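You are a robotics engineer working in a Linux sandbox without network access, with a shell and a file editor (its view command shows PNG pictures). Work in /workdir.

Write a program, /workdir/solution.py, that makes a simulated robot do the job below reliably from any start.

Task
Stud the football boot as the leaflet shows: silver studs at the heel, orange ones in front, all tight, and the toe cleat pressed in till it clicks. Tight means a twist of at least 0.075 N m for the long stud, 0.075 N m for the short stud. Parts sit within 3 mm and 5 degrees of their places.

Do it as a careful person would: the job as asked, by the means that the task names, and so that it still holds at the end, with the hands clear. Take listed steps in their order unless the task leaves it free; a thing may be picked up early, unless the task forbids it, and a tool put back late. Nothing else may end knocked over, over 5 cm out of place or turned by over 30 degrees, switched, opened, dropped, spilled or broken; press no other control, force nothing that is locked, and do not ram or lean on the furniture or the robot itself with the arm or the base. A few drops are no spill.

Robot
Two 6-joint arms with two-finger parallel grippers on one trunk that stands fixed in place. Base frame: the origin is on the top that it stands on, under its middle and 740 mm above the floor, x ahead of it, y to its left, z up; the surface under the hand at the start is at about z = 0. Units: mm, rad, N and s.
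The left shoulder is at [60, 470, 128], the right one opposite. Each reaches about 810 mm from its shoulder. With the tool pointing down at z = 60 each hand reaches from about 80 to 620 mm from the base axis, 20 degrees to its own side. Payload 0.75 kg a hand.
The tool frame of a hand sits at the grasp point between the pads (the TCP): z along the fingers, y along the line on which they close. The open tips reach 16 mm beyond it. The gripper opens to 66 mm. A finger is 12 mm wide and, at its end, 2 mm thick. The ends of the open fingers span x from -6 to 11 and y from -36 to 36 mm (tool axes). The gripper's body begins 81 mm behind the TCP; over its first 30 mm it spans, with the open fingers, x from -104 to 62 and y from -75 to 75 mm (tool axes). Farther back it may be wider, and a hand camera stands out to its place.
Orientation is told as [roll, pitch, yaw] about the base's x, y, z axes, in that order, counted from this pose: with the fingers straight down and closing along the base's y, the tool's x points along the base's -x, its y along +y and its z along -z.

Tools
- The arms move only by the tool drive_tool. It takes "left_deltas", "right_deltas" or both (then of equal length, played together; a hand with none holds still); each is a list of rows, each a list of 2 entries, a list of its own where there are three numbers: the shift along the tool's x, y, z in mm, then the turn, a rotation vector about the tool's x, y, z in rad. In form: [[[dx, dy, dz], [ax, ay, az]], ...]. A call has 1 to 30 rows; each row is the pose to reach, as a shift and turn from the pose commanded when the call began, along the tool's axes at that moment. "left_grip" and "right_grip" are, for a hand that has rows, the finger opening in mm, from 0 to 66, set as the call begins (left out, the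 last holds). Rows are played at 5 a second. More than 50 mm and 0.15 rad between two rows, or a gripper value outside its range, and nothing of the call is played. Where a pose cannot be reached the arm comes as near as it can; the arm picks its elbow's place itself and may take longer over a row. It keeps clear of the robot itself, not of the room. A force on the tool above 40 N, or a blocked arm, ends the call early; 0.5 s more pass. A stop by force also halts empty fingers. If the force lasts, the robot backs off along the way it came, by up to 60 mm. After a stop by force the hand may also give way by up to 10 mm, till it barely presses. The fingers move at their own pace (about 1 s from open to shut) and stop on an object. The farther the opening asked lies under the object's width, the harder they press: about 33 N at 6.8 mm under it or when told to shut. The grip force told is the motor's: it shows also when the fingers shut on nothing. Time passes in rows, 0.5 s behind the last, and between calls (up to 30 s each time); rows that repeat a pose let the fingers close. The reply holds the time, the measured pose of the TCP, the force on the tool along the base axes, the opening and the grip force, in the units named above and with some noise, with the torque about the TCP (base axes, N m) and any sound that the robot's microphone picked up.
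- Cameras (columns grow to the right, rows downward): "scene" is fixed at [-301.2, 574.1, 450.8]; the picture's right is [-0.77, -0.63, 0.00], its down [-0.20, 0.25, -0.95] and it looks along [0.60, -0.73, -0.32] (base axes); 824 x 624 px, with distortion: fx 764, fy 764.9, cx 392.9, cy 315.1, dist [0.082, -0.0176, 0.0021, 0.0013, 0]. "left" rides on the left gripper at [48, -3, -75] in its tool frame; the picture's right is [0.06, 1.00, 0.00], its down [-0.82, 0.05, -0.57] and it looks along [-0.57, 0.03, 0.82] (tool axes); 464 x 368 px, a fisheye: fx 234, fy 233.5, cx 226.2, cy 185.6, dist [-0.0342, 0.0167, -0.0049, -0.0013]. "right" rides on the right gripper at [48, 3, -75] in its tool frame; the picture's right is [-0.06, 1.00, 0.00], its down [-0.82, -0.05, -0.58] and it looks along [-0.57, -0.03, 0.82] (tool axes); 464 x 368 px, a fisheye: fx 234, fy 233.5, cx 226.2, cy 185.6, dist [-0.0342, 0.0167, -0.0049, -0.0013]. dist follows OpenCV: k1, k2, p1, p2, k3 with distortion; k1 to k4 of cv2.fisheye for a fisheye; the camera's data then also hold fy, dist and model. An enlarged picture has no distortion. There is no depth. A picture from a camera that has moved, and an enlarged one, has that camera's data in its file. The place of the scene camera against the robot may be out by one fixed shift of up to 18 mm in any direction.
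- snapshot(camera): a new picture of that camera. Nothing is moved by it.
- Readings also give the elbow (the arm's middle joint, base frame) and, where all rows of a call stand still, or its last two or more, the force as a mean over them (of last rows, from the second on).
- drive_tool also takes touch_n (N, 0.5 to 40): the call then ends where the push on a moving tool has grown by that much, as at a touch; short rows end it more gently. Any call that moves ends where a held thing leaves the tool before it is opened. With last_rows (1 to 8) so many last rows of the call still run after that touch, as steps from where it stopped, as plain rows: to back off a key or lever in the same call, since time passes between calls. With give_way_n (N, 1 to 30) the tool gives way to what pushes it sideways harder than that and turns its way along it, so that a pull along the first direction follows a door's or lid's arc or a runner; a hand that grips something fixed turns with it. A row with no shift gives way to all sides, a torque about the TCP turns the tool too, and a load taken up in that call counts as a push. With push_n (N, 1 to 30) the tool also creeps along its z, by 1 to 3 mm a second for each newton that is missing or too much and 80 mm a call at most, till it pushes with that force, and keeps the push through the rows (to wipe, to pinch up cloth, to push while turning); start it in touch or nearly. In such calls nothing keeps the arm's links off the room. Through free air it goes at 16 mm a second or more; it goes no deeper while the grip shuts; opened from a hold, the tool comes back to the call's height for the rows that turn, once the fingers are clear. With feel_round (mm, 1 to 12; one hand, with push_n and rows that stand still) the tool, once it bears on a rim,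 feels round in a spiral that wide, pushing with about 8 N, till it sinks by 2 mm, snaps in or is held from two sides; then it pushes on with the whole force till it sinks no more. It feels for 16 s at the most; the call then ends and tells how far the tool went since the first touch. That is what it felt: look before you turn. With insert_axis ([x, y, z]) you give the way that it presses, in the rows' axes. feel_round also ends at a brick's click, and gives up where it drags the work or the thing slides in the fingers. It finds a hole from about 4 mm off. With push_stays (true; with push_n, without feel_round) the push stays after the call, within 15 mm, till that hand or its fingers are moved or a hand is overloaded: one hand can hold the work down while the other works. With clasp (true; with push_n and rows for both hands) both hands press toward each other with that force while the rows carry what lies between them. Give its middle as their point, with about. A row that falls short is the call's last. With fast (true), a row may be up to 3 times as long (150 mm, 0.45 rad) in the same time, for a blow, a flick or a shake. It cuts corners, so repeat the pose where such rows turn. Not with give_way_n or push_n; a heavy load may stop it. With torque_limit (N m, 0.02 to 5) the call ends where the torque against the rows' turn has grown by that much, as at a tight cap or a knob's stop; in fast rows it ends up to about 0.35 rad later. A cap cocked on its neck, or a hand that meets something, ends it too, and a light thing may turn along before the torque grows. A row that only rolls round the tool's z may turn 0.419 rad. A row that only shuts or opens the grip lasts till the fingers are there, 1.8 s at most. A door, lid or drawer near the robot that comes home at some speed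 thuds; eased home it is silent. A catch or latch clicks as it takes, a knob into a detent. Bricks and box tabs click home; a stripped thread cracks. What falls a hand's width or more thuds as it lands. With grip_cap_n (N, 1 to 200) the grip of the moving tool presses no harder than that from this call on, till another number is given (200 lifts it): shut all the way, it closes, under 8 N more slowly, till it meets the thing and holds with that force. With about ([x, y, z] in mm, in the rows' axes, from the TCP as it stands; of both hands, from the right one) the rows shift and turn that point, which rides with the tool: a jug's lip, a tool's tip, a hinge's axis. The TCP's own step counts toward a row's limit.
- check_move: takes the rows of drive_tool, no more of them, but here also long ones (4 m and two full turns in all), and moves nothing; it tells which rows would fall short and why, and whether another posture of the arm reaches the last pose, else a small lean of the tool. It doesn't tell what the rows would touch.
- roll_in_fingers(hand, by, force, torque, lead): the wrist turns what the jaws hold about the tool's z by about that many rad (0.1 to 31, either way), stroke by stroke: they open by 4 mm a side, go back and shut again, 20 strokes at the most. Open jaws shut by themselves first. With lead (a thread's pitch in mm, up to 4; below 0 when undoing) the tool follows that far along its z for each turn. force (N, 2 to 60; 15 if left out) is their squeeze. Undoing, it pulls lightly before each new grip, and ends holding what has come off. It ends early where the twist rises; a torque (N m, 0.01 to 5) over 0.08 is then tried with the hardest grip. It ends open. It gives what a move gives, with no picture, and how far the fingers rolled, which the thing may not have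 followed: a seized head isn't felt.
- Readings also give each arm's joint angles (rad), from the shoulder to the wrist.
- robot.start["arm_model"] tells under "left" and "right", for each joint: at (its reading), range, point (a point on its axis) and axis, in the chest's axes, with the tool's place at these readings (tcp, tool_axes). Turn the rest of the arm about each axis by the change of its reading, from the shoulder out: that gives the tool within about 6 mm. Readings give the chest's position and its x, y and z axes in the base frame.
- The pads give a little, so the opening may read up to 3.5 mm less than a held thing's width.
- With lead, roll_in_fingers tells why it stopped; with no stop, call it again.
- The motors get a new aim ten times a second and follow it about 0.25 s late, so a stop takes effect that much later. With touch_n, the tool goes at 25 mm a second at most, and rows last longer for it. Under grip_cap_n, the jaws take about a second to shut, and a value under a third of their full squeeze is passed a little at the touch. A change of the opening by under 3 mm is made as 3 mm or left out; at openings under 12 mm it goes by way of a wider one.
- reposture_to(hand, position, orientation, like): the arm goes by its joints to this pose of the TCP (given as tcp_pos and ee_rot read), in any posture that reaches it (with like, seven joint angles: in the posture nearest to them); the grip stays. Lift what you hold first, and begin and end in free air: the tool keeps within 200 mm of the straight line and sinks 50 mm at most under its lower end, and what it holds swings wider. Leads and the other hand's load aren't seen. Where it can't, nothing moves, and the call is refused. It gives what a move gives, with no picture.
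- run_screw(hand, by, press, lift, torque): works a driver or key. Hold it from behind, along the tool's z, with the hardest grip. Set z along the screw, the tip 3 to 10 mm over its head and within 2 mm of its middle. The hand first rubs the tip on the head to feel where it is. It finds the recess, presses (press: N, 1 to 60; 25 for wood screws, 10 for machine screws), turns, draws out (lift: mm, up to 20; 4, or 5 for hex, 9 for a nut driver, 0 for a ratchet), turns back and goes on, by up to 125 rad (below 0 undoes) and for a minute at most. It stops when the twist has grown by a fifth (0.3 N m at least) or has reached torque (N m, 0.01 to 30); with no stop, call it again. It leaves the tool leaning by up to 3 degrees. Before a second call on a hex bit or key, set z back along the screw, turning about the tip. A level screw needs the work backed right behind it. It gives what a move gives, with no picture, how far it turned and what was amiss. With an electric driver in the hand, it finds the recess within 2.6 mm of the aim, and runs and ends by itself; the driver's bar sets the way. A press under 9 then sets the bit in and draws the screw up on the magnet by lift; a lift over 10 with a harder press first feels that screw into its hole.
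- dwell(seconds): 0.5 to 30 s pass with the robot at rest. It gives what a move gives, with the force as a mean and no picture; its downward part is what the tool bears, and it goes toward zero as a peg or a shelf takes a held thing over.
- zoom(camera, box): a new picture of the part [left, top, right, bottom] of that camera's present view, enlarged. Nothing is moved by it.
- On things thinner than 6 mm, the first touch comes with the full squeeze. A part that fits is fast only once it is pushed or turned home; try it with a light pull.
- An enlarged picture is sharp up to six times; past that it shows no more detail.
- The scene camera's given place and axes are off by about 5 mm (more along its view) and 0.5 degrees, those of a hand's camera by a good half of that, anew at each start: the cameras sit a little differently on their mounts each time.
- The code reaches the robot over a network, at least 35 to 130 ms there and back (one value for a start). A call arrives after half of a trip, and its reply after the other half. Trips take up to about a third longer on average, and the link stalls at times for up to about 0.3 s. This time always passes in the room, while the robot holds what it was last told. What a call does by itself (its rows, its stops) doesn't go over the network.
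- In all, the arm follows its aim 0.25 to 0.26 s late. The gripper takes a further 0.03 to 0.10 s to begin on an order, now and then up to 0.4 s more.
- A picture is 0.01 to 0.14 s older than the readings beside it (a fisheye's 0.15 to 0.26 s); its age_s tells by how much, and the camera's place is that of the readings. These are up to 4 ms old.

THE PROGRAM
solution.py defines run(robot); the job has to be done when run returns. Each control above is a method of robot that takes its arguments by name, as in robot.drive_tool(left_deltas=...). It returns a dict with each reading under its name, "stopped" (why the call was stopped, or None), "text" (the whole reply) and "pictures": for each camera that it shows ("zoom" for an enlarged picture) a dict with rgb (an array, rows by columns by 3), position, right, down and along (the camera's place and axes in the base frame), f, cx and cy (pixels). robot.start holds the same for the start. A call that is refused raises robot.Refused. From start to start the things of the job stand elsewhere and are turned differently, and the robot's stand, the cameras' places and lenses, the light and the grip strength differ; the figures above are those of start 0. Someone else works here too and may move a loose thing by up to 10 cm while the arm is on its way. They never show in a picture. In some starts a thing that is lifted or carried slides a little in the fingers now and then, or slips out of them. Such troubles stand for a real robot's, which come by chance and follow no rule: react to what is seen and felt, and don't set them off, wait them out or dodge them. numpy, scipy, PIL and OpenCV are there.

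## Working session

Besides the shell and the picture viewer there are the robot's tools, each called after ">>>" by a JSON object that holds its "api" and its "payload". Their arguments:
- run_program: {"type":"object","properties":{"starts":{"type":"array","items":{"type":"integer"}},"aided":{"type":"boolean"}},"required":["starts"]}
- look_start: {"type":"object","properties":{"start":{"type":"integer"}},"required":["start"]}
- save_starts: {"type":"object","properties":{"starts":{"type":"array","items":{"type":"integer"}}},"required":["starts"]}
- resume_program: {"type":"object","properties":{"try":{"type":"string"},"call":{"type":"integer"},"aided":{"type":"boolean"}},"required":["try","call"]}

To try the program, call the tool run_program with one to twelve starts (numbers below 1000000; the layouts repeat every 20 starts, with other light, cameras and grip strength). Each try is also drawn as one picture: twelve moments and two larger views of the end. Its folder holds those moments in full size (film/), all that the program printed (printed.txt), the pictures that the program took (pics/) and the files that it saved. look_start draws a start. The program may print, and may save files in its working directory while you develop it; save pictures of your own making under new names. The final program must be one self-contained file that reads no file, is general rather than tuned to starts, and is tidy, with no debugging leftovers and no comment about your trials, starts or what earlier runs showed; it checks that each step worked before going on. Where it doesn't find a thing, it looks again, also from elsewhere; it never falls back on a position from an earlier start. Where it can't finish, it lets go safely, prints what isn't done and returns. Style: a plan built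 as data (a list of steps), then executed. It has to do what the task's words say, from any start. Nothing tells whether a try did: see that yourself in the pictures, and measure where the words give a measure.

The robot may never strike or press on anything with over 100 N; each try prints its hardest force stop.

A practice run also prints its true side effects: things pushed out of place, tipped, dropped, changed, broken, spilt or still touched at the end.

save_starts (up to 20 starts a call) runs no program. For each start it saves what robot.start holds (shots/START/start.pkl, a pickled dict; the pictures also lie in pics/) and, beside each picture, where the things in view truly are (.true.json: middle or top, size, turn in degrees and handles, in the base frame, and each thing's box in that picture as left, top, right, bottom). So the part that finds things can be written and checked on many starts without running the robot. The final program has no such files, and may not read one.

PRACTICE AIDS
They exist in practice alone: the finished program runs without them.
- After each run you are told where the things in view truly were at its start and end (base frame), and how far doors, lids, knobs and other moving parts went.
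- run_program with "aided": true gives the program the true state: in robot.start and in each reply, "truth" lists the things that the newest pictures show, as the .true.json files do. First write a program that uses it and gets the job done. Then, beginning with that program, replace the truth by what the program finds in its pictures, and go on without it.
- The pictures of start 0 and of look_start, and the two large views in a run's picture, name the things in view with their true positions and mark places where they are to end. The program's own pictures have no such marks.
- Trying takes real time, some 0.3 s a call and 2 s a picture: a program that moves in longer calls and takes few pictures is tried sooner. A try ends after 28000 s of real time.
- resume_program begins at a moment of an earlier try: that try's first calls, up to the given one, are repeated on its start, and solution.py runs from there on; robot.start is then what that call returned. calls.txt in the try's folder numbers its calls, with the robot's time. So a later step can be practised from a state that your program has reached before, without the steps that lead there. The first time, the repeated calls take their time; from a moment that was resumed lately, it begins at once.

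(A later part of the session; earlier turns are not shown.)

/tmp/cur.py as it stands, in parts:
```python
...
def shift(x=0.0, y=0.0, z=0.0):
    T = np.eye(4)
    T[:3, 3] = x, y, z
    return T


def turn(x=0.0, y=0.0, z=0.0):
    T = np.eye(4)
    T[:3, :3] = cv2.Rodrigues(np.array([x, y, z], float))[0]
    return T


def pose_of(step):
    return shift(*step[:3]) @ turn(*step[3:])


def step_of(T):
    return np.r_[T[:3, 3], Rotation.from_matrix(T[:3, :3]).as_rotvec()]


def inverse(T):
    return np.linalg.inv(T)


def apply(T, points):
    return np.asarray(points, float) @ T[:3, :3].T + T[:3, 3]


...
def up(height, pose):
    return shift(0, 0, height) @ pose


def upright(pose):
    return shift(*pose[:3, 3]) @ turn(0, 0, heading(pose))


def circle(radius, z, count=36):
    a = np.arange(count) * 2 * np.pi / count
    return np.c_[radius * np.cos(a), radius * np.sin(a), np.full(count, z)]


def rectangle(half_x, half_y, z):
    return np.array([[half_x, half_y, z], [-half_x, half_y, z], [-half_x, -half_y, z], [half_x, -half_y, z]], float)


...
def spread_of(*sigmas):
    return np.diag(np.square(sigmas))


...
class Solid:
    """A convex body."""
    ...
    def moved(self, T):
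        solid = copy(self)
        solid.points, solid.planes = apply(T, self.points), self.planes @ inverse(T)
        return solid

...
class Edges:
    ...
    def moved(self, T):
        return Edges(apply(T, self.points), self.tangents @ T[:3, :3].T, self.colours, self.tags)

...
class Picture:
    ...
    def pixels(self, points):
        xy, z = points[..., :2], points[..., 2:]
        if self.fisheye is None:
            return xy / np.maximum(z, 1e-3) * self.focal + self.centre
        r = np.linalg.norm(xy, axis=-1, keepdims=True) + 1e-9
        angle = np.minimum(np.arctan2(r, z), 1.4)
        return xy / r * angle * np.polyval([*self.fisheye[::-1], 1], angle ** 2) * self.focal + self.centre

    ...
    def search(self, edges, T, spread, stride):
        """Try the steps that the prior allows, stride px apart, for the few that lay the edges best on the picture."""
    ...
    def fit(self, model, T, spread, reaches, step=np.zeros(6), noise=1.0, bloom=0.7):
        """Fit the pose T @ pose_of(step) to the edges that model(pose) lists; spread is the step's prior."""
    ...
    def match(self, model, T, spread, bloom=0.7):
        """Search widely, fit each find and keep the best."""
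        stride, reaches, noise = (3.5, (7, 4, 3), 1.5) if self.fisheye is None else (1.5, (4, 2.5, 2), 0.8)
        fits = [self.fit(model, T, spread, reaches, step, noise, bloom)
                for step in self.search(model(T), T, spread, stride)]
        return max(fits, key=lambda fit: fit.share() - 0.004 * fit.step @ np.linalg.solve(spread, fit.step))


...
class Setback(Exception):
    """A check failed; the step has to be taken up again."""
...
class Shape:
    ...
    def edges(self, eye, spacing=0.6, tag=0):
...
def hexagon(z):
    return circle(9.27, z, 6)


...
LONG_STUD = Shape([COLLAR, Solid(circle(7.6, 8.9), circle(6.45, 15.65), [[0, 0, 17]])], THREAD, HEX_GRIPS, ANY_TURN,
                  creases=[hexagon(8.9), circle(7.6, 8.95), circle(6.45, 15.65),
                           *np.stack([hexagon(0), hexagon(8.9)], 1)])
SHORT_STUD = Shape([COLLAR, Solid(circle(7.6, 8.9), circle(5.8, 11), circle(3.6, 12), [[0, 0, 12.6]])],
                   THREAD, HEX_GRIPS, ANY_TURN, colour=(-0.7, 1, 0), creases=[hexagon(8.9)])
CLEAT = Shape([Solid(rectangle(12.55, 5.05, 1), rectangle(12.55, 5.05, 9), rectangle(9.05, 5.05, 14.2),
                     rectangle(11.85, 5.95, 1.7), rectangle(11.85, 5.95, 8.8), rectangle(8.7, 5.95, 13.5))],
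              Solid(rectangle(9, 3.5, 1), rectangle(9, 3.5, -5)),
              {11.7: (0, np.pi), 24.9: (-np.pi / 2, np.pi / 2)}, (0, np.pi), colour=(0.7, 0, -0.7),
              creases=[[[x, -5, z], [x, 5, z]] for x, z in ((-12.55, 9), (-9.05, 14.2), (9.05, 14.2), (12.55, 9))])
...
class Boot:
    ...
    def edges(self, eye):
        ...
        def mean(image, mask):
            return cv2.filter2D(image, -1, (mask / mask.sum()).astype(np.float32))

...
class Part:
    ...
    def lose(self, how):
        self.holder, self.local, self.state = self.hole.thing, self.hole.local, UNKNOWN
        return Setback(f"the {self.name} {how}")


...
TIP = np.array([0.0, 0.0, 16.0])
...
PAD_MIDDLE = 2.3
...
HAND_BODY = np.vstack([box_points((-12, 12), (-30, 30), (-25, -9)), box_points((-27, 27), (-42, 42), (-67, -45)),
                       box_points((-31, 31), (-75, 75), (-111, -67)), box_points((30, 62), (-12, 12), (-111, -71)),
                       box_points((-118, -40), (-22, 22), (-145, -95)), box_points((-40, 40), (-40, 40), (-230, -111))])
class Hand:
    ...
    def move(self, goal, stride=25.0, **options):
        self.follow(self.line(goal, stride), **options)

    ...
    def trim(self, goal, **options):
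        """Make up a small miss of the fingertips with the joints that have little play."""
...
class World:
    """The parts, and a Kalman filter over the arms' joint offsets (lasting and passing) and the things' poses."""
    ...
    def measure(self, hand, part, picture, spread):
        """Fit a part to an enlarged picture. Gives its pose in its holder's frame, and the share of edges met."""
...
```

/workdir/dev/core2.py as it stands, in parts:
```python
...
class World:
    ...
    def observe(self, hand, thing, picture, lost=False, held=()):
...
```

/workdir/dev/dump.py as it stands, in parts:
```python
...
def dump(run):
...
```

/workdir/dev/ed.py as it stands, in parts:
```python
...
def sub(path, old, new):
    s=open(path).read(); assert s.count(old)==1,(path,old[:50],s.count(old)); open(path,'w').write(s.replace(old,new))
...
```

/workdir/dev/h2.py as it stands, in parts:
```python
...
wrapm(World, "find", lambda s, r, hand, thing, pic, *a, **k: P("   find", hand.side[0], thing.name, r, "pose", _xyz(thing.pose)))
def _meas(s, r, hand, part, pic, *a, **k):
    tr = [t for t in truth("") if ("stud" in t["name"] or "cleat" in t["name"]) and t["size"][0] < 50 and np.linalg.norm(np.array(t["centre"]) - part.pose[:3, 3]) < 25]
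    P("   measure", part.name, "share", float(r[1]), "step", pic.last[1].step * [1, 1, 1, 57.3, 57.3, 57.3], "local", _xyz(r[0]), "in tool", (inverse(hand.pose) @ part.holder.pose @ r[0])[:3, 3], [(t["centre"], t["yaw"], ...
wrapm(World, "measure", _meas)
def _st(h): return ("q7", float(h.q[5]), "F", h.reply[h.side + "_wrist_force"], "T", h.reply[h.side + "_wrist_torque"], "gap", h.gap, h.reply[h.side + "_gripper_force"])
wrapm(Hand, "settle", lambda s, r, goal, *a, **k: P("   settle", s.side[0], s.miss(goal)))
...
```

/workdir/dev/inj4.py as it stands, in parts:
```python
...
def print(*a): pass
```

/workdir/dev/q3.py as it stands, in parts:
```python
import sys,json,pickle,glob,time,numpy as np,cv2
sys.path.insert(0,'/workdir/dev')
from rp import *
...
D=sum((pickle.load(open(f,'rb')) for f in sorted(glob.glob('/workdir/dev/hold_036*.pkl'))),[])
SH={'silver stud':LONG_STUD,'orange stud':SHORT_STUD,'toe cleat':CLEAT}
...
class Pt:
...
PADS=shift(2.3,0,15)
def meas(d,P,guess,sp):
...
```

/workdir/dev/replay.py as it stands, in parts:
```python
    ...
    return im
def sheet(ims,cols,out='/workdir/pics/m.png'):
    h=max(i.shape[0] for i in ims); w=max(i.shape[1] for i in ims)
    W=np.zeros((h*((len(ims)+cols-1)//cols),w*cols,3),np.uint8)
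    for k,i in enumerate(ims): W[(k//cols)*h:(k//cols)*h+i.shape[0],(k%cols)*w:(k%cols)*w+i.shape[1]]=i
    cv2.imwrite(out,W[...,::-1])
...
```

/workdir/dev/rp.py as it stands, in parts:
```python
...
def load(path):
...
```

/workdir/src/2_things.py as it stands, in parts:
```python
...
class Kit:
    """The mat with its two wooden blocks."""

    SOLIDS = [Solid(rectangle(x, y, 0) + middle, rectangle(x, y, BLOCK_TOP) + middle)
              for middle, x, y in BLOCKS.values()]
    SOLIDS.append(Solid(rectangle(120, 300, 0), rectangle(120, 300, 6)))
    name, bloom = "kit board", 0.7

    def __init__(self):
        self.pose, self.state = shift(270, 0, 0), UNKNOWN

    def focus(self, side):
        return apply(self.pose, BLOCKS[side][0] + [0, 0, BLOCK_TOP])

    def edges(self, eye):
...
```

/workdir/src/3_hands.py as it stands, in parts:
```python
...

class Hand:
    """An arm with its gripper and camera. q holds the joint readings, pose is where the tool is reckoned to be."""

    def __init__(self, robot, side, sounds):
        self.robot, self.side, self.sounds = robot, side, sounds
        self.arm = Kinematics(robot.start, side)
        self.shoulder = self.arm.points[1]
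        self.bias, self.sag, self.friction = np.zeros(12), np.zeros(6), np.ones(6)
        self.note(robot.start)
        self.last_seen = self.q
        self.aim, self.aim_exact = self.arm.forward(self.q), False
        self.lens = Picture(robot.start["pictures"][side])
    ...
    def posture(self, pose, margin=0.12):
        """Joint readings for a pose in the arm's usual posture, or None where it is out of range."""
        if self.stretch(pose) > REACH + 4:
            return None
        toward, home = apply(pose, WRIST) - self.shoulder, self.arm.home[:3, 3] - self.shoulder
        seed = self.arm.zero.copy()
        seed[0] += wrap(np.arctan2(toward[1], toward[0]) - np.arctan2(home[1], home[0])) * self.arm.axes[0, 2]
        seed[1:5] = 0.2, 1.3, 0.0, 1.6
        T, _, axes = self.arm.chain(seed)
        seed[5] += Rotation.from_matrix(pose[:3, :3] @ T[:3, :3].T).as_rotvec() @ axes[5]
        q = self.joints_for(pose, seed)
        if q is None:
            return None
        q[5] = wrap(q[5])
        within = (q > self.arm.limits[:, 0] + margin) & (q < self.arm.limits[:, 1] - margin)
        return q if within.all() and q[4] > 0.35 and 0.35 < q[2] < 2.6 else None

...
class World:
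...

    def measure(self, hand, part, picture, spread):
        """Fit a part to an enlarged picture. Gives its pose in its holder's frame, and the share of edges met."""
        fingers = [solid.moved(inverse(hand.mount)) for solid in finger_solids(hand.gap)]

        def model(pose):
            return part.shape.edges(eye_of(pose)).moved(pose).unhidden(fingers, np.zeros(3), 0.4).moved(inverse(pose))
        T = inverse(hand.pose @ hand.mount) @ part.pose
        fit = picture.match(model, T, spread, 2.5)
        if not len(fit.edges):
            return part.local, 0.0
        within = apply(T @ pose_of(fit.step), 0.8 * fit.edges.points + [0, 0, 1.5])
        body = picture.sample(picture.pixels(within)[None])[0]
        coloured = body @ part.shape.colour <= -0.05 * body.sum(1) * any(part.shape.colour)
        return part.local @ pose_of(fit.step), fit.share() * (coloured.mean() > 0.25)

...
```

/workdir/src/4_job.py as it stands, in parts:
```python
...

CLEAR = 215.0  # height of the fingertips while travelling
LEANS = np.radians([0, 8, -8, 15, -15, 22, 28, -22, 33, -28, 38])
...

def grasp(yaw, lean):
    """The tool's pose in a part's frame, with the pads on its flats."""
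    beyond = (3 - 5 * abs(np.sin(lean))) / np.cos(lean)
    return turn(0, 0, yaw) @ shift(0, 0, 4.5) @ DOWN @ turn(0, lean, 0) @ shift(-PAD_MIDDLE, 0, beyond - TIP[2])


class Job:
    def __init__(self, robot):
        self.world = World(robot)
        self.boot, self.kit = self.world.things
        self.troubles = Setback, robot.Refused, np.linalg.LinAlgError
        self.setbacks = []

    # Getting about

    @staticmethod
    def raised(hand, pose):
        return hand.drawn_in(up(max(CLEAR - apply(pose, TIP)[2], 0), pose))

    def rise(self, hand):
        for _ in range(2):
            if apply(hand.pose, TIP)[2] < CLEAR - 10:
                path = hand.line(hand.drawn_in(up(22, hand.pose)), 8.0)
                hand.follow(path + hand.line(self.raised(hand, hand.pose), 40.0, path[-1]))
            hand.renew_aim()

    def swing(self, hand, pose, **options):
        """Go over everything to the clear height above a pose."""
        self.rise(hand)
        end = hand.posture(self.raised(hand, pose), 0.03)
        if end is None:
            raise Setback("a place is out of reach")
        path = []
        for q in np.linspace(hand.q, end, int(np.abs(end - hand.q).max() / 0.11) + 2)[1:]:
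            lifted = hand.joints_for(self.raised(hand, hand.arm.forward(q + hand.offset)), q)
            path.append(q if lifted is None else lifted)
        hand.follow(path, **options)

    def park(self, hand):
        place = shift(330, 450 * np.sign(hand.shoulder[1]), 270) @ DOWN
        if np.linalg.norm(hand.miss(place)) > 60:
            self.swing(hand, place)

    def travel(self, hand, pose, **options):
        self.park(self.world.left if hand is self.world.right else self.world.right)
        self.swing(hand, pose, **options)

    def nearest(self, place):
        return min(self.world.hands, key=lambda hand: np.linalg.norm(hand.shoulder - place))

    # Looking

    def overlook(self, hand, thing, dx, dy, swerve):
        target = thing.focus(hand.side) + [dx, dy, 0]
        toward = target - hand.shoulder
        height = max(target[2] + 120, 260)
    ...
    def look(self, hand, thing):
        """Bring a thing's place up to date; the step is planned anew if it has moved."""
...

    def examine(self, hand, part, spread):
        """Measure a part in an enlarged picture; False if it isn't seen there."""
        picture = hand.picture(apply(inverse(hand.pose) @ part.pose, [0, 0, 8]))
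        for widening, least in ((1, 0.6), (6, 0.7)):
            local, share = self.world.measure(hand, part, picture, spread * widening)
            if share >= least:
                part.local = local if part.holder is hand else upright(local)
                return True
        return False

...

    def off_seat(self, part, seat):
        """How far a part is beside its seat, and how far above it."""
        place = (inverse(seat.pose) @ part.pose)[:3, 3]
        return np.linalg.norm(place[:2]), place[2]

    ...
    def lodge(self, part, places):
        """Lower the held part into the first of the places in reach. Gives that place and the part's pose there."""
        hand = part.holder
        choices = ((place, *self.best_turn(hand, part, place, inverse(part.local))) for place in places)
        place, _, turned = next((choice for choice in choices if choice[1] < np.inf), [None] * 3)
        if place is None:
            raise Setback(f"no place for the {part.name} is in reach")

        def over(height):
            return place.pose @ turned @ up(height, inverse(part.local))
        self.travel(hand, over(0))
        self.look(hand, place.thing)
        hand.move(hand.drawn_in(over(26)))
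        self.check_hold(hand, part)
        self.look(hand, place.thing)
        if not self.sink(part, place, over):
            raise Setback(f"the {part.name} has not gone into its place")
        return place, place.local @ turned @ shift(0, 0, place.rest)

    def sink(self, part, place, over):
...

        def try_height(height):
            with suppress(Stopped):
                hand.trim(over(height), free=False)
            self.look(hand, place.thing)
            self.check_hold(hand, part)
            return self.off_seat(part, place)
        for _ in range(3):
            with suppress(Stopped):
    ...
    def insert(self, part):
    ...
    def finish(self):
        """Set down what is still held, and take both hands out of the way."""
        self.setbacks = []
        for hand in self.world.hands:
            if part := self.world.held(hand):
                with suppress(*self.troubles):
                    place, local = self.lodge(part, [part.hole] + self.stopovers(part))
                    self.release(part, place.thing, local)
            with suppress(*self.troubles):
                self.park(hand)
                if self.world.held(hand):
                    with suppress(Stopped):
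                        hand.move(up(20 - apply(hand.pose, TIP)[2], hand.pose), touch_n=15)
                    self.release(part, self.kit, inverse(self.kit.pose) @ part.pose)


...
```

```bash
cd /workdir && cat > dev/q4.py <<'EOF'
import sys; sys.path.insert(0,'/workdir/dev')
from q3 import *
np.set_printoptions(precision=2,suppress=True,linewidth=200)
R={**pickle.load(open('/workdir/dev/q3_0.pkl','rb')),**pickle.load(open('/workdir/dev/q3_1.pkl','rb'))}
tips=np.arange(-90,91,5)
lean=lambda L: np.degrees(np.arctan2(L[0,2],-L[2,2]))
for name in SH:
    js=[j for j in R if D[j]['name']==name]
    rows=[]
    for j in js:
        r=R[j]; near=[k for k in range(len(tips)) if abs(tips[k])<=5]; kb=max(near,key=lambda k:r[k][1]); T,s=r[kb]
        err=np.array([lean(L)-lean(T) for L,_ in r]); sh=np.array([x[1] for x in r])
        rows.append((s,sh[np.abs(err)>7].max(),sh[np.abs(err)>15].max(),sh[np.abs(err)>30].max(),lean(T),[ (np.abs(err[np.abs(tips)==t])<3).mean() for t in (5,10,15,20)]))
    A=np.array([r[:5] for r in rows])
    print(name,len(js),'true share',np.percentile(A[:,0],[0,5,50]),'best wrong>7',np.percentile(A[:,1],[50,95,100]),'>15',np.percentile(A[:,2],[50,95,100]),'>30',np.percentile(A[:,3],[50,95,100]))
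    print('   margin >7',np.percentile(A[:,0]-A[:,1],[0,2,10,50]),'>15',np.percentile(A[:,0]-A[:,2],[0,2,10,50]),'capture',np.mean([r[5] for r in rows],0))
    for j,r in zip(js,rows):
        if r[0]-r[1]<0.03: print('   ',D[j]['run'],D[j]['i'],np.array(r[:5]))
EOF
python dev/q4.py
```

```text
silver stud 60 true share [0.79 0.86 0.92] best wrong>7 [0.67 0.85 0.89] >15 [0.58 0.69 0.76] >30 [0.52 0.58 0.62]
   margin >7 [0.07 0.07 0.11 0.24] >15 [0.16 0.17 0.23 0.33] capture [0.97 0.76 0.23 0.  ]
orange stud 131 true share [0.88 0.92 0.99] best wrong>7 [0.75 1.   1.  ] >15 [0.74 0.99 1.  ] >30 [0.68 0.74 0.77]
   margin >7 [-0.02 -0.    0.    0.19] >15 [-0.02  0.    0.02  0.23] capture [0.9  0.58 0.24 0.02]
    036_start7008 233 [ 0.99  1.    0.94  0.65 14.69]
    036_start7008 248 [ 1.    0.99  0.95  0.67 14.89]
    036_start7008 343 [ 1.    0.99  0.96  0.65 14.41]
    036_start7114 238 [ 1.    1.    0.77  0.4  22.11]
    036_start7114 254 [ 1.    1.    0.79  0.36 21.85]
    036_start7114 359 [ 1.    1.    0.98  0.67 15.67]
    036_start7114 365 [ 1.    1.    0.97  0.65 14.54]
    036_start7114 371 [ 1.    1.    0.98  0.54 14.56]
    036_start7114 386 [ 1.    1.    0.94  0.68 12.54]
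    036_start7307 238 [ 0.98  1.    1.    0.57 15.65]
    036_start7600 456 [ 0.98  0.99  0.81  0.43 20.09]
    036_start7600 558 [ 1.    0.98  0.98  0.48 14.81]
    036_start7600 572 [ 1.    0.99  0.99  0.37 14.55]
    036_start7805 248 [ 1.    1.    0.77  0.4  22.71]
    036_start7805 348 [ 1.    1.    0.69  0.42 22.07]
    036_start7805 364 [ 1.    1.    0.75  0.32 22.51]
    036_start7805 457 [ 1.    0.98  0.76  0.61 22.17]
    036_start7916 355 [ 1.    0.98  0.98  0.58 15.2 ]
    036_start7916 366 [ 1.    1.    1.    0.62 14.96]
    036_start7008 357 [ 1.    1.    0.98  0.69 14.5 ]
    036_start7114 243 [ 1.    1.    0.75  0.37 21.86]
    036_start7114 352 [ 1.    1.    0.99  0.67 15.7 ]
    036_start7114 362 [ 1.    1.    0.98  0.67 14.57]
    036_start7114 368 [ 1.    1.    0.97  0.64 14.54]
    036_start7114 377 [ 1.    1.    0.98  0.58 14.54]
    036_start7307 246 [ 1.    1.    0.99  0.63 15.56]
    036_start7600 452 [ 1.    0.98  0.98  0.69 14.9 ]
    036_start7600 467 [ 1.    1.    1.    0.38 20.62]
    036_start7600 562 [ 1.    1.    1.    0.38 14.84]
    036_start7805 243 [ 1.    1.    0.76  0.4  23.84]
    036_start7805 259 [ 1.    1.    0.81  0.37 23.06]
    036_start7805 353 [ 1.    1.    0.75  0.36 22.32]
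    036_start7805 464 [ 1.    1.    0.99  0.71 14.1 ]
    036_start7916 244 [ 0.97  0.95  0.74  0.59 21.05]
    036_start7916 262 [ 1.    1.    0.69  0.35 21.76]
    036_start7916 360 [ 1.    1.    1.    0.64 15.3 ]
toe cleat 38 true share [0.9  0.91 0.99] best wrong>7 [0.83 0.85 0.86] >15 [0.83 0.85 0.86] >30 [0.76 0.85 0.86]
   margin >7 [0.07 0.07 0.14 0.15] >15 [0.07 0.07 0.14 0.15] capture [0.99 0.99 0.33 0.01]
```

```bash
cd /workdir && cat > dev/q5.py <<'EOF'
import sys; sys.path.insert(0,'/workdir/dev')
from q3 import *
m0=Picture.match
def mt(s,*a):
    s.last=m0(s,*a); return s.last
Picture.match=mt
V={0:[hexagon(8.9)],1:[hexagon(8.9),circle(7.6,8.95)],2:[hexagon(8.9),circle(7.6,8.95),*np.stack([hexagon(0),hexagon(8.9)],1)]}
tips=np.arange(-40,41,5)
if __name__=='__main__':
    k=int(sys.argv[1]); out={}
    for j,d in [(j,d) for j,d in enumerate(D) if d['name']=='orange stud'][k::2]:
        P=Picture({**d['data'],'rgb':cv2.imread(d['file'])[...,::-1]})
        for v in V:
            SHORT_STUD.creases=V[v]; r=[]
            for tip in tips:
                L,s=meas(d,P,PADS@turn(0,-np.radians(tip),0)@inverse(PADS)@d['before'],spread_of(1.5,0.4,1.5,0.01,0.06,0.01))
                r.append((L,s,P.last.met.sum(),(~P.last.met).sum()))
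            out[j,v]=r
    pickle.dump(out,open(f'/workdir/dev/q5_{k}.pkl','wb'))
EOF
cat > dev/q6.py <<'EOF'
import sys; sys.path.insert(0,'/workdir/dev')
from q5 import *
np.set_printoptions(precision=2,suppress=True,linewidth=200)
R={**pickle.load(open('/workdir/dev/q5_0.pkl','rb')),**pickle.load(open('/workdir/dev/q5_1.pkl','rb'))}
lean=lambda L: np.degrees(np.arctan2(L[0,2],-L[2,2]))
for v in V:
  for nm,f in (('share',lambda x:x[1]),('met-miss',lambda x:(x[2]-x[3])/100),('met-2miss',lambda x:(x[2]-2*x[3])/100)):
    rows=[]
    for (j,vv),r in R.items():
        if vv!=v: continue
        near=[k for k in range(len(tips)) if abs(tips[k])<=5]; T=max((R[j,2][k] for k in near),key=lambda x:x[2]-x[3])[0]
        err=np.array([lean(x[0])-lean(T) for x in r]); m=np.array([f(x) for x in r]); ok=np.abs(err)<3.5
        if not ok.any(): ok=np.abs(err)==np.abs(err).min()
        rows.append((max(x[1] for x,o in zip(r,ok) if o),m[ok].max()-m[np.abs(err)>7].max(),m[ok].max()-m[np.abs(err)>12].max(),abs(err[8]),abs(err[m.argmax()])))
    A=np.array(rows)
    print(v,nm.ljust(9),'share',np.percentile(A[:,0],[0,5,50]),'margin>7',np.percentile(A[:,1],[0,2,10,50]),'>12',np.percentile(A[:,2],[0,2,10,50]),'err0',np.percentile(A[:,3],[50,95,100]),'errbest',np.percentile(A[:,4],[50,95,100]))
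EOF
export OMP_NUM_THREADS=1 OPENBLAS_NUM_THREADS=1
time (python dev/q5.py 0 & python dev/q5.py 1; wait); python dev/q6.py
```

```text
0 share     share [0.88 0.92 0.99] margin>7 [-0.11 -0.03  0.    0.21] >12 [-0.06 -0.02  0.02  0.23] err0 [ 0.13  6.44 10.3 ] errbest [ 0.09  7.76 19.85]
0 met-miss  share [0.88 0.92 0.99] margin>7 [-0.21 -0.14 -0.08  0.46] >12 [-0.18 -0.12 -0.07  0.52] err0 [ 0.13  6.44 10.3 ] errbest [ 0.13 16.36 18.48]
0 met-2miss share [0.88 0.92 0.99] margin>7 [-0.33 -0.16 -0.06  0.7 ] >12 [-0.21 -0.13 -0.04  0.79] err0 [ 0.13  6.44 10.3 ] errbest [ 0.12 15.91 17.84]
1 share     share [0.69 0.76 0.85] margin>7 [-0.11 -0.03 -0.01  0.2 ] >12 [-0.02 -0.    0.03  0.26] err0 [ 0.05  4.75 10.42] errbest [ 0.1   8.72 10.47]
1 met-miss  share [0.69 0.76 0.85] margin>7 [-0.38 -0.16 -0.04  0.7 ] >12 [-0.07  0.01  0.12  0.87] err0 [ 0.05  4.75 10.42] errbest [ 0.1   8.9  10.66]
1 met-2miss share [0.69 0.76 0.85] margin>7 [-0.57 -0.17 -0.05  1.08] >12 [-0.05  0.01  0.15  1.38] err0 [ 0.05  4.75 10.42] errbest [ 0.09  8.9  10.66]
2 share     share [0.65 0.75 0.85] margin>7 [-0.07 -0.05 -0.02  0.19] >12 [-0.03 -0.02  0.02  0.23] err0 [0.05 2.31 8.67] errbest [ 0.06  9.2  15.73]
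2 met-miss  share [0.65 0.75 0.85] margin>7 [-0.37 -0.29 -0.09  0.71] >12 [-0.2  -0.15  0.05  0.85] err0 [0.05 2.31 8.67] errbest [ 0.06  9.44 17.65]
2 met-2miss share [0.65 0.75 0.85] margin>7 [-0.49 -0.37 -0.13  1.12] >12 [-0.25 -0.16  0.12  1.38] err0 [0.05 2.31 8.67] errbest [ 0.06  9.55 17.65]
real	3m54.047s
user	7m14.742s
sys	0m21.026s
```

```bash
cd /workdir && sed -n 1,40p dev/replay.py | grep -n "def overlay" -A16 | head -30; cat > dev/q7.py <<'EOF'
import sys; sys.path.insert(0,'/workdir/dev')
from q5 import *
lean=lambda L: np.degrees(np.arctan2(L[0,2],-L[2,2]))
ims=[]
for run,i in (('7307',238),('7805',243),('7600',467)):
    d=next(d for d in D if d['run'].endswith(run) and d['i']==i)
    P=Picture({**d['data'],'rgb':cv2.imread(d['file'])[...,::-1]})
    SHORT_STUD.creases=V[1]
    for tip in (0,10,20):
        G=PADS@turn(0,-np.radians(tip),0)@inverse(PADS)@d['before']
        L,s=meas(d,P,G,spread_of(1.5,0.4,1.5,0.01,0.06,0.01))
        im=cv2.imread(d['file']).copy(); uv=P.pixels(apply(inverse(d['mount'])@L,P.last.edges.points))
        for p,m in zip(uv,P.last.met): cv2.circle(im,tuple(np.rint(p).astype(int)),1,(0,255,0) if m else (255,0,0),-1)
        c=uv.mean(0).astype(int); im=im[max(c[1]-170,0):c[1]+170,max(c[0]-170,0):c[0]+170]; im=cv2.resize(im,(440,440))
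        cv2.putText(im,'%.0f z%.1f s%.2f m%d/%d'%(lean(L),L[2,3],s,P.last.met.sum(),(~P.last.met).sum()),(5,20),0,0.6,(0,255,255),2); ims.append(im)
cv2.imwrite('/workdir/pics/m.png',np.vstack([np.hstack(ims[k:k+3]) for k in (0,3,6)]))
EOF
python dev/q7.py
```

```text
14:def overlay(ns, pic, T, fit, scale=2, label=''):
15-    im=cv2.resize(pic.rgb.astype(np.uint8),None,fx=scale,fy=scale,interpolation=cv2.INTER_CUBIC)
16-    if fit is not None and len(fit.edges):
17-        uv=(pic.pixels(ns['apply'](T@ns['pose_of'](fit.step),fit.edges.points))+.5)*scale-.5
18-        for p,m in zip(uv,fit.met): cv2.circle(im,(int(p[0]*8),int(p[1]*8)),8,(0,255,0) if m else (255,0,0),-1,cv2.LINE_AA,3)
19-    cv2.putText(im,label,(5,18),0,.6,(255,255,0),2)
20-    return im
21-def sheet(ims,cols,out='/workdir/pics/m.png'):
22-    h=max(i.shape[0] for i in ims); w=max(i.shape[1] for i in ims)
23-    W=np.zeros((h*((len(ims)+cols-1)//cols),w*cols,3),np.uint8)
24-    for k,i in enumerate(ims): W[(k//cols)*h:(k//cols)*h+i.shape[0],(k%cols)*w:(k%cols)*w+i.shape[1]]=i
25-    cv2.imwrite(out,W[...,::-1])
26-def load(*files):
27-    ns={}
28-    exec(compile(''.join(open('/workdir/'+f).read() for f in files),'all','exec'),ns)
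29-    fits={}
30-    f0=ns['Picture'].fit
```

View /workdir/pics/m.png

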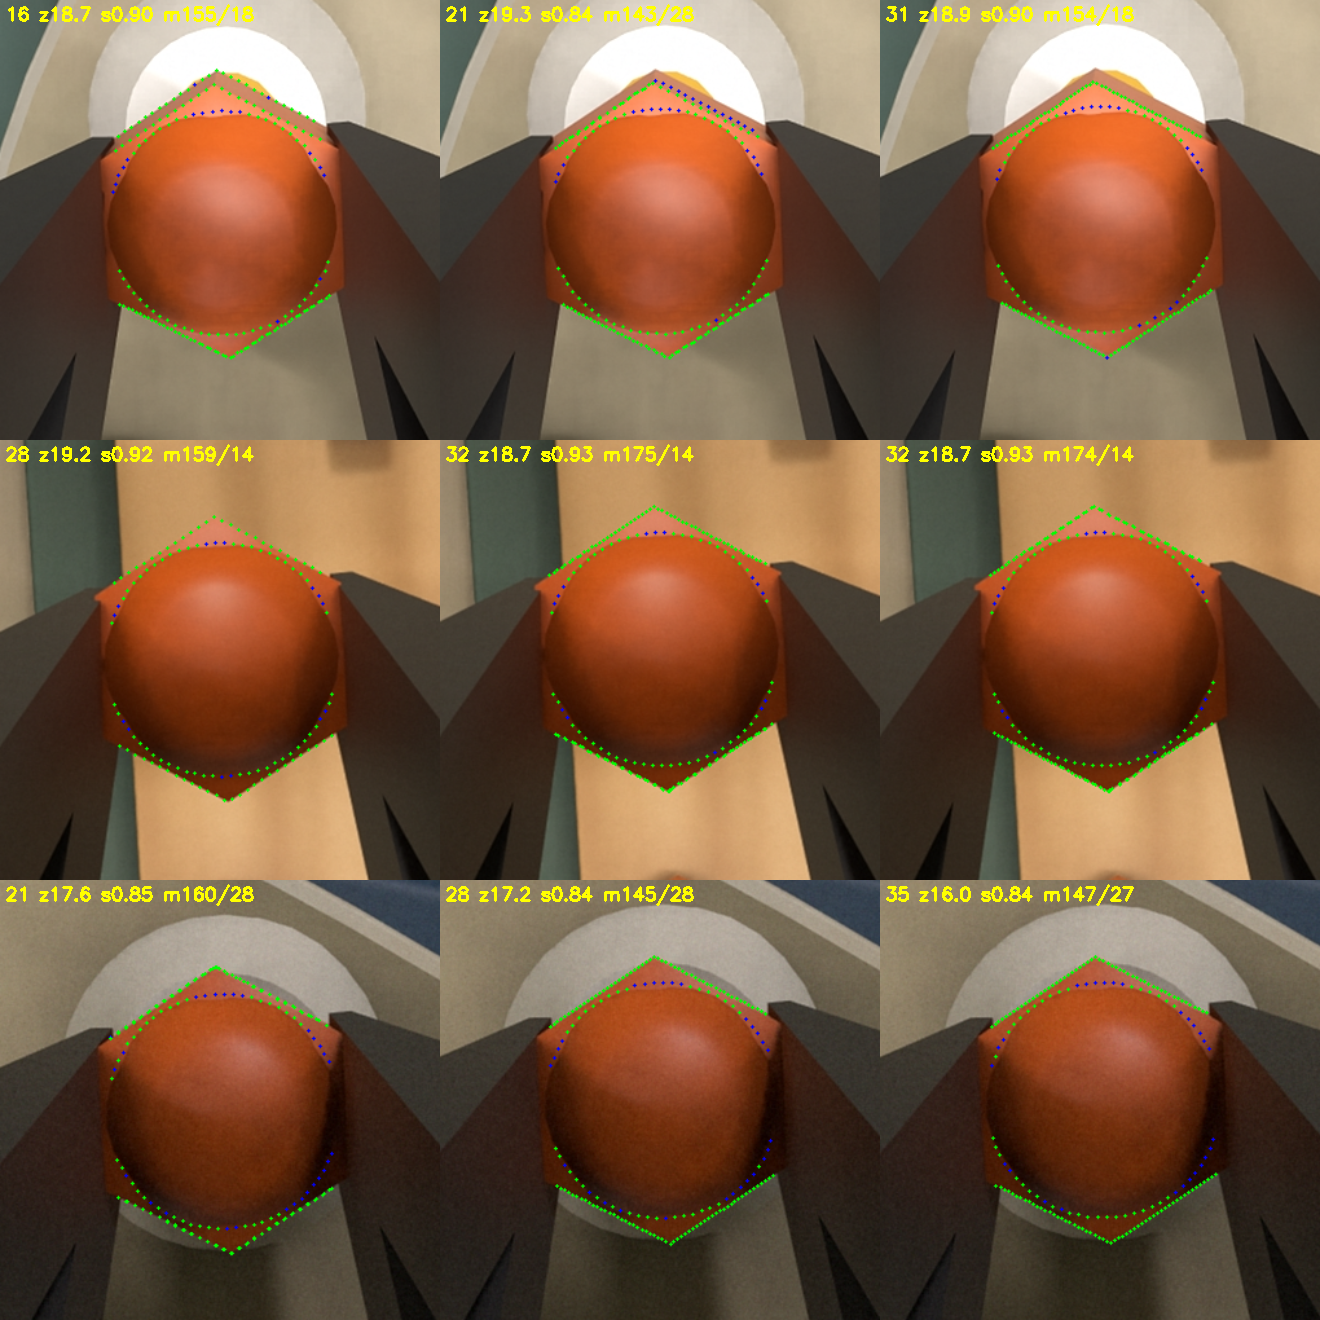

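```bash
cd /workdir && cat > dev/q8.py <<'EOF'
import glob,re,sys,numpy as np
np.set_printoptions(precision=1,suppress=True,linewidth=200)
rows=[]
for d in sorted(glob.glob('/workdir/runs/0[2-4]*/log.txt')):
    cur=None
    for l in open(d):
        w=l.split()
        if len(w)<3: continue
        m=re.search(r'measure (\w+ \w+) share (\S+) step \[(.*?)\] local \[(.*?)\] in tool \[(.*?)\]',l)
        if w[2]=='grip' and re.search(r'grip \([\d.]+, 4\)',l): cur=dict(run=d.split('/')[3],call=int(w[0]),p=[],name=name,pre=last); rows.append(cur)
        elif m:
            name=m[1]; last=np.array(m[5].split(),float)
            if cur is not None: cur['p'].append((float(m[2]),np.array(m[3].split(),float),np.array(m[4].split(),float),int(w[0])))
        elif w[2] in('off_seat','SCREW','PRESS'): cur=None
rows=[r for r in rows if len(r['p'])>=2]
for n in ('silver','toe','orange'):
  for endon in ((False,True) if n=='orange' else (None,)):
    B=[r for r in rows if r['name'].startswith(n) and (endon is None or (10<r['p'][0][2][4]<40)==endon)]
    d=np.array([r['p'][1][2][:3]-r['p'][0][2][:3] for r in B]); t=np.array([np.linalg.norm(r['p'][1][1][3:5]) for r in B])
    t0=np.array([np.linalg.norm(r['p'][0][1][3:5]) for r in B])
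    print(n,endon,len(B),'dx',np.percentile(np.abs(d[:,0]),[50,90,98,100]),'dz',np.percentile(np.abs(d[:,2]),[50,90,98,100]),'tilt',np.percentile(t,[50,90,98,100]),'tilt at first',np.percentile(t0,[50,90,98,100]))
    if not endon:
        for r,e,a in zip(B,d,t):
            if np.hypot(e[0],e[2])>1.0 or a>3: print('    ',r['run'],r['p'][1][3],e,'%.1f'%a,'share',r['p'][0][0],r['p'][1][0])
EOF
python dev/q8.py
```

```text
silver None 145 dx [0.  0.3 0.9 1.2] dz [0.1 1.2 2.6 4.1] tilt [0.1 0.4 0.8 5.2] tilt at first [0.5 0.9 1.5 3. ]
     020_start2 136 [-0.2  0.   2.7] 0.5 share 0.99 0.9
     021_start105 31 [-0.3 -0.1  1.1] 0.6 share 0.97 0.93
     021_start105 143 [-0.9  0.1  2.5] 0.1 share 0.97 0.91
     022_start111 36 [ 0.7 -0.2  0.3] 5.2 share 0.8 0.98
     022_start118 65 [-1.2  0.   4.1] 2.5 share 0.95 0.93
     022_start119 31 [-0.2 -0.   2.2] 0.1 share 0.96 0.92
     022_start125 135 [-0.6  0.   1.4] 0.1 share 0.99 0.96
     024_start204 41 [-0.2 -0.   1.2] 0.2 share 0.95 0.9
     024_start210 151 [0.2 0.  1.4] 0.6 share 0.92 0.96
     025_start309 37 [-0.1  0.   1. ] 0.1 share 0.95 0.91
     025_start318 42 [-1.   0.   3.1] 0.9 share 0.89 0.93
     027_start406 36 [-0.4  0.   1.8] 0.4 share 0.95 0.95
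     027_start406 142 [-0.2  0.   2.4] 0.2 share 0.93 0.9
     027_start410 145 [ 0.1 -0.   1.6] 0.2 share 0.92 0.94
     029_start5222 36 [-1.1  0.   2.6] 0.3 share 0.96 0.88
     029_start5222 133 [-0.3  0.   1.7] 0.3 share 0.99 0.9
     036_start7114 137 [-0.   0.   1.8] 0.1 share 0.93 0.89
     036_start7410 151 [-0.9  0.   2.1] 0.2 share 0.94 0.89
toe None 127 dx [0.  0.2 0.4 1.1] dz [0.1 0.5 1.7 2.4] tilt [0.2 0.8 2.1 5.3] tilt at first [0.5 1.5 3.6 9.4]
     020_start18 698 [0.3 0.  1.1] 1.2 share 0.94 0.92
     022_start114 685 [-1.1 -0.2  1. ] 5.3 share 0.8 0.9
     022_start118 745 [0.3 0.  1.8] 0.9 share 0.91 0.85
     024_start206 683 [-0.   0.   1.3] 0.5 share 0.98 0.98
     025_start312 676 [ 0.  -0.1  1.8] 0.3 share 0.99 0.95
     027_start406 677 [-0.  -0.   2.4] 0.3 share 0.98 0.99
     027_start418 682 [ 0.  -0.   1.2] 0.1 share 0.99 0.99
     033_start35 37 [-0.3  0.   1.6] 0.5 share 0.99 0.97
     033_start74 46 [-0.3 -0.1  1.5] 0.4 share 0.99 0.96
     036_start7114 705 [-0.3 -0.1  1.2] 0.3 share 0.99 0.97
orange False 178 dx [0.  0.1 0.3 0.6] dz [0.1 1.5 2.8 4.6] tilt [0.1 0.2 0.3 0.7] tilt at first [0.5 0.8 1.1 3.1]
     020_start18 255 [ 0.1 -0.   2.1] 0.3 share 0.87 0.97
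     020_start18 495 [0. 0. 2.] 0.5 share 0.93 0.99
     020_start9 379 [0.3 0.  1.5] 0.5 share 0.96 1.0
     021_start102 447 [0.2 0.  1.8] 0.2 share 0.95 0.96
     022_start107 355 [0.1 0.  1.6] 0.1 share 0.84 0.94
     022_start107 477 [0.3 0.  4. ] 0.2 share 0.97 0.98
     022_start107 583 [ 0.1 -0.   2.4] 0.1 share 0.91 0.96
     022_start114 466 [-0.2  0.   3.2] 0.1 share 0.96 0.96
     022_start118 405 [0.1 0.  1.3] 0.1 share 0.96 0.98
     024_start201 260 [-0.1 -0.   1.3] 0.1 share 0.99 0.96
     024_start201 393 [ 0.1 -0.1  2.2] 0.3 share 1.0 0.94
     024_start206 477 [0.1 0.  1.5] 0.2 share 0.96 0.91
     024_start210 519 [ 0.1 -0.   2.1] 0.1 share 0.97 0.98
     025_start309 380 [0.1 0.  1.2] 0.1 share 0.96 0.96
     025_start317 511 [0.1 0.  1.4] 0.1 share 0.95 0.97
     025_start317 619 [0.3 0.  4.6] 0.0 share 0.97 0.98
     025_start318 258 [0.1 0.  2.2] 0.3 share 0.88 0.98
     027_start404 596 [0.2 0.  2.2] 0.1 share 0.97 0.96
     027_start406 355 [ 0.  -0.   1.7] 0.2 share 0.97 0.97
     027_start418 265 [ 0.1 -0.   1.5] 0.2 share 0.89 0.97
     029_start5222 339 [0.6 0.  3.8] 0.0 share 1.0 0.98
     036_start7410 360 [-0.2  0.   1.7] 0.2 share 1.0 0.97
orange True 97 dx [0.1 0.8 1.3 1.5] dz [0.1 2.  3.3 3.6] tilt [0.2 4.9 6.8 7.1] tilt at first [0.4 2.8 5.2 6.7]
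```

```bash
cd /workdir && rm -rf src_038 && cp -r src src_038 && cat dev/ed.py && PYTHONPATH=dev python - <<'EOF'
from ed import *
sub(T,'''    """The mat with its two wooden blocks."""
''','''    """The mat with its two wooden blocks. The room beyond it is left to the leaflet."""
''')
sub(T,'''    SOLIDS.append(Solid(rectangle(120, 300, 0), rectangle(120, 300, 6)))
''','''    SOLIDS += [Solid(rectangle(120, 300, 0), rectangle(120, 300, 6)),
               Solid(rectangle(115, 320, 0), rectangle(25, 320, 280)).moved(shift(295))]
''')
sub(H,'''

class Hand:
''','''

def lowest(pose):
    """The height of the hand's lowest point."""
    return apply(pose, np.vstack([TIP, HAND_BODY]))[:, 2].min()


class Hand:
''')
sub(H,"and q[4] > 0.35 and 0.35 < q[2] < 2.6 else None","and 0.35 < q[2] < 2.6 and abs(q[3]) < 1.3 and q[4] > 0.35 else None")
sub(H,'''    def measure(self, hand, part, picture, spread):
        """Fit a part to an enlarged picture. Gives its pose in its holder's frame, and the share of edges met."""
''','''    def measure(self, hand, part, guess, picture, spread):
        """Fit a part's pose in its holder's frame to an enlarged picture. Gives it and the share of edges met."""
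''')
sub(H,"T = inverse(hand.pose @ hand.mount) @ part.pose\n        fit = picture.match(model, T, spread, 2.5)","T = inverse(hand.pose @ hand.mount) @ part.holder.pose @ guess\n        fit = picture.match(model, T, spread, 2.5)")
sub(H,"            return part.local, 0.0","            return guess, 0.0")
sub(H,"        return part.local @ pose_of(fit.step), fit","        return guess @ pose_of(fit.step), fit")
sub(J,"CLEAR = 215.0  # height of the fingertips while travelling","CLEAR = 215.0  # height of the hand's lowest point while travelling")
sub(J,"max(CLEAR - apply(pose, TIP)[2], 0)","max(CLEAR - lowest(pose), 0)")
sub(J,"            if apply(hand.pose, TIP)[2] < CLEAR - 10:","            if lowest(hand.pose) < CLEAR - 10:")
sub(J,"hand.move(up(20 - apply(hand.pose, TIP)[2], hand.pose), touch_n=15)","hand.move(up(20 - lowest(hand.pose), hand.pose), touch_n=15)")
sub(J,'''

def grasp(yaw, lean):''','''
# How a part may have moved in the fingers: its turn about the pads, the doubt that this meets, and the spread.
PADS = shift(PAD_MIDDLE, 0, 15)
SLIPS = [(0.0, 0.0, spread_of(1.5, 0.4, 2, 0.01, 0.02, 0.01))]
SLIPS += [(tip, 0.05 + 0.06 * abs(tip), spread_of(2.5, 0.6, 2.5, 0.02, 0.07, 0.02))
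          for tip in sorted(np.radians(np.arange(-80, 81, 10)), key=abs)]


def grasp(yaw, lean):''')
s=open(J).read()
a=s.index("    def examine(self, hand, part, spread):"); b=s.index("    def off_seat(")
s=s[:a]+'''    @staticmethod
    def close_up(hand, part):
        return hand.picture(apply(inverse(hand.pose) @ part.pose, [0, 0, 8]))

    def examine(self, hand, part, spread):
        """Measure a standing part; False if it isn't seen there."""
        picture = self.close_up(hand, part)
        for widening, least in ((1, 0.6), (6, 0.7)):
            local, share = self.world.measure(hand, part, part.local, picture, spread * widening)
            if share >= least:
                part.local = upright(local)
                return True
        return False

    def check_hold(self, hand, part):
        """Make sure that the part is between the fingers, and measure how it sits there."""
        if hand.gap < part.width - 4.5:
            raise part.lose("is not between the fingers")
        picture, before, best = self.close_up(hand, part), part.local, 0.6
        for tip, doubt, spread in SLIPS:
            if 1 - doubt <= best:
                break
            guess = PADS @ turn(0, tip, 0) @ inverse(PADS) @ before
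            axes = block_diag(guess[:3, :3], guess[:3, :3])
            local, share = self.world.measure(hand, part, guess, picture, axes.T @ spread @ axes)
            if share - doubt > best:
                part.local, best = local, share - doubt
        if part.local is before:
            raise Setback(f"the {part.name} is not seen well between the fingers")
        if np.linalg.norm(step_of(inverse(before) @ part.local)[3:]) > 0.2:
            raise Setback(f"the {part.name} has tipped in the fingers")

'''+s[b:]
open(J,'w').write(s)
sub(J,'''        def try_height(height):
            with suppress(Stopped):
                hand.trim(over(height), free=False)
            self.look(hand, place.thing)
            self.check_hold(hand, part)
            return self.off_seat(part, place)
''','''        def observe():
            self.look(hand, place.thing)
            self.check_hold(hand, part)
            return self.off_seat(part, place)

        def try_height(height):
            with suppress(Stopped):
                hand.trim(over(height), free=False)
            return observe()
''')
sub(J,'''            self.look(hand, place.thing)
            beside, above = self.off_seat(part, place)
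            if beside < 0.8''','''            beside, above = observe()
            if beside < 0.8''')
sub('/workdir/dev/h2.py','def _meas(s, r, hand, part, pic, *a, **k):','def _meas(s, r, hand, part, guess, pic, *a, **k):\n    if part.holder is hand: s.shares = getattr(s, "shares", []) + [round(float(r[1]), 2)]; return')
sub('/workdir/dev/h2.py','def _st(h):','''_ch = Job.check_hold
def _check(s, hand, part):
    s.world.shares = []; b = part.local
    try: _ch(s, hand, part)
    finally: P("   hold", part.name, "at", part.local[:3, 3], "lean", float(np.degrees(np.arctan2(part.local[0, 2], -part.local[2, 2]))), "moved", step_of(inverse(b) @ part.local) * [1, 1, 1, 57.3, 57.3, 57.3], s.world.shares)
Job.check_hold = _check
def _st(h):''')
EOF
cat > dev/q9.py <<'EOF'
import sys,json,pickle,glob,time,numpy as np,cv2
ns={}; exec(compile(''.join(open(f).read() for f in sorted(glob.glob('/workdir/src/*.py'))),'all','exec'),ns); globals().update(ns)
np.set_printoptions(precision=2,suppress=True,linewidth=200)
D=sum((pickle.load(open(f,'rb')) for f in sorted(glob.glob('/workdir/dev/hold_036*.pkl'))),[])
SH={'silver stud':LONG_STUD,'orange stud':SHORT_STUD,'toe cleat':CLEAT}
lean=lambda L: np.degrees(np.arctan2(L[0,2],-L[2,2]))
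class H: pose=np.eye(4)
class Pt:
    holder=H; width=0
    @property
    def pose(s): return s.local
job=Job.__new__(Job); job.world=World.__new__(World)
def check(d,before):
    P=Picture({**d['data'],'rgb':cv2.imread(d['file'])[...,::-1]}); H.picture=lambda *a:P; H.mount=d['mount']; H.gap=d['gap']
    p=Pt(); p.name=d['name']; p.shape=SH[p.name]; p.local=before
    try: job.check_hold(H,p); msg=''
    except Setback as e: msg='T' if 'tipped' in str(e) else 'N'
    return p.local,msg
if __name__=='__main__':
    k=int(sys.argv[1]); out=[]; prev=None; rng=np.random.default_rng(k)
    runs=sorted({d['run'] for d in D})[k::2]
    for d in D:
        if d['run'] not in runs: continue
        fresh=np.abs(d['before'][:3,3][1])<1e-9
        before=d['before'] if fresh else prev
        if fresh: plan=lean(before)
        L,msg=check(d,before); prev=L
        delta=rng.choice([-1,1])*rng.uniform(12,70)
        L2,m2=check(d,PADS@turn(0,np.radians(delta),0)@inverse(PADS)@shift(0,0,-rng.uniform(0,2))@L)
        out.append((d['run'],d['i'],d['name'],plan,lean(L),lean(d['local']),L[:3,3],d['local'][:3,3],msg,delta,lean(L2),L2[:3,3],m2))
    pickle.dump(out,open(f'/workdir/dev/q9_{k}.pkl','wb'))
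EOF
export OMP_NUM_THREADS=1 OPENBLAS_NUM_THREADS=1
time (python dev/q9.py 0 & python dev/q9.py 1; wait)
cat > dev/q10.py <<'EOF'
import pickle,numpy as np
np.set_printoptions(precision=1,suppress=True,linewidth=200)
R=pickle.load(open('/workdir/dev/q9_0.pkl','rb'))+pickle.load(open('/workdir/dev/q9_1.pkl','rb'))
for n in ('silver','orange','toe'):
    B=[r for r in R if r[2].startswith(n)]
    print(n,len(B),'new-plan',np.percentile([abs(r[4]-r[3]) for r in B],[50,95,100]),'old-plan',np.percentile([abs(r[5]-r[3]) for r in B],[50,95,100]),'msgs',[r[8] for r in B if r[8]],'tipped err',np.percentile([abs(r[10]-r[4]) for r in B],[50,80,90,95,100]))
for r in R:
    if abs(r[4]-r[3])>4 or np.linalg.norm(r[6]-r[7])>1: print('N',r[0][-4:],r[1],r[2],np.array(r[3:6]),r[6],r[7])
for r in R:
    if abs(r[10]-r[4])>5: print('T',r[0][-4:],r[1],r[2],'true %.0f believed %.0f found %.0f'%(r[4],r[4]-r[9],r[10]),r[11]-r[6],r[12])
EOF
python dev/q10.py
```

```text
T='/workdir/src/2_things.py'; H='/workdir/src/3_hands.py'; J='/workdir/src/4_job.py'; C='/workdir/src/1_core.py'
def sub(path, old, new):
    s=open(path).read(); assert s.count(old)==1,(path,old[:50],s.count(old)); open(path,'w').write(s.replace(old,new))
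def between(path, a, b, new):
    s=open(path).read(); assert s.count(a)==1,(a,s.count(a)); i=s.index(a); j=s.index(b,i) if b else len(s); open(path,'w').write(s[:i]+new+s[j:])
silver 60 new-plan [0.2 1.7 2.9] old-plan [0.2 1.7 2.9] msgs [] tipped err [0.  0.1 0.1 0.2 6.4]
orange 131 new-plan [0.4 1.4 9.7] old-plan [0.4 3.7 6.8] msgs [] tipped err [  0.1   2.3   9.6  15.1 173.3]
toe 38 new-plan [0.2 0.5 0.6] old-plan [0.2 0.5 0.6] msgs [] tipped err [0.  0.2 0.4 0.5 0.6]
N 7008 233 orange stud [15.  14.7 21.7] [ 0.7 -0.1 18.3] [ 1.8  0.1 15.3]
N 7600 456 orange stud [15.  14.9 20.1] [ 0.7 -0.1 18.2] [ 1.5  0.  15.7]
N 7600 467 orange stud [15.  24.7 20.6] [-0.2 -0.  17.8] [ 0.5 -0.  17.6]
N 7114 386 orange stud [15.  12.8 21.2] [ 0.6 -0.  19.2] [ 1.8  0.2 15.6]
N 7916 244 orange stud [15.  14.4 21.1] [ 0.8 -0.  18.7] [ 1.9  0.1 15.5]
N 7916 248 orange stud [15.  14.5 21.3] [ 0.8 -0.  18.6] [ 2.   0.1 15.1]
N 7916 262 orange stud [15.  21.7 21.8] [ 0.6 -0.1 19.5] [ 0.9 -0.1 18.9]
T 7008 248 orange stud true 15 believed 34 found 33 [-3.1 -0.1  0.4] 
T 7008 357 orange stud true 15 believed 66 found 33 [-3.2 -0.1  0.5] T
T 7211 40 silver stud true 25 believed -13 found 19 [ 1.  -0.1  0.1] T
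T 7410 499 orange stud true 0 believed 68 found 174 [-0.9 -0.1 -8.2] T
T 7600 452 orange stud true 15 believed 27 found 27 [-0.1  0.2 -3. ] 
T 7600 456 orange stud true 15 believed -54 found 20 [ 0.9  0.1 -2.7] T
T 7600 558 orange stud true 15 believed 38 found 31 [-0.5 -0.  -3.4] 
T 7805 243 orange stud true 28 believed -30 found 22 [ 0.8 -0.   0.2] T
T 7805 259 orange stud true 28 believed -12 found 22 [ 0.9 -0.1  0. ] T
T 7805 353 orange stud true 22 believed 62 found 33 [-1.2 -0.2 -0.8] T
T 7805 364 orange stud true 23 believed 73 found 32 [-1.2  0.  -0.7] T
T 7805 457 orange stud true 14 believed 45 found 22 [-1.6 -0.1  0.9] T
T 7805 464 orange stud true 14 believed 71 found 33 [-3.2 -0.   0.5] T
T 7805 559 orange stud true 15 believed 68 found 21 [-1.4 -0.   0.9] T
T 7114 238 orange stud true 22 believed 42 found 32 [-1.2 -0.2 -0.8] 
T 7114 243 orange stud true 22 believed 46 found 32 [-1.2 -0.1 -0.6] T
T 7114 254 orange stud true 22 believed 50 found 31 [-1.2 -0.1 -0.6] T
T 7114 359 orange stud true 16 believed 34 found 32 [-2.8 -0.1  0.2] 
T 7307 238 orange stud true 16 believed 3 found 23 [-1.6 -0.   0.7] T
T 7916 244 orange stud true 14 believed 28 found 29 [ 0.2  0.3 -3.7] 
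T 7916 262 orange stud true 22 believed 35 found 32 [-1.3 -0.1 -0.7] 
T 7916 360 orange stud true 15 believed 79 found 32 [-0.3  0.  -3.7] T
T 7916 366 orange stud true 15 believed 28 found 28 [-2.3 -0.1  0.4] 
real	4m26.486s
user	8m30.371s
sys	0m13.142s
```

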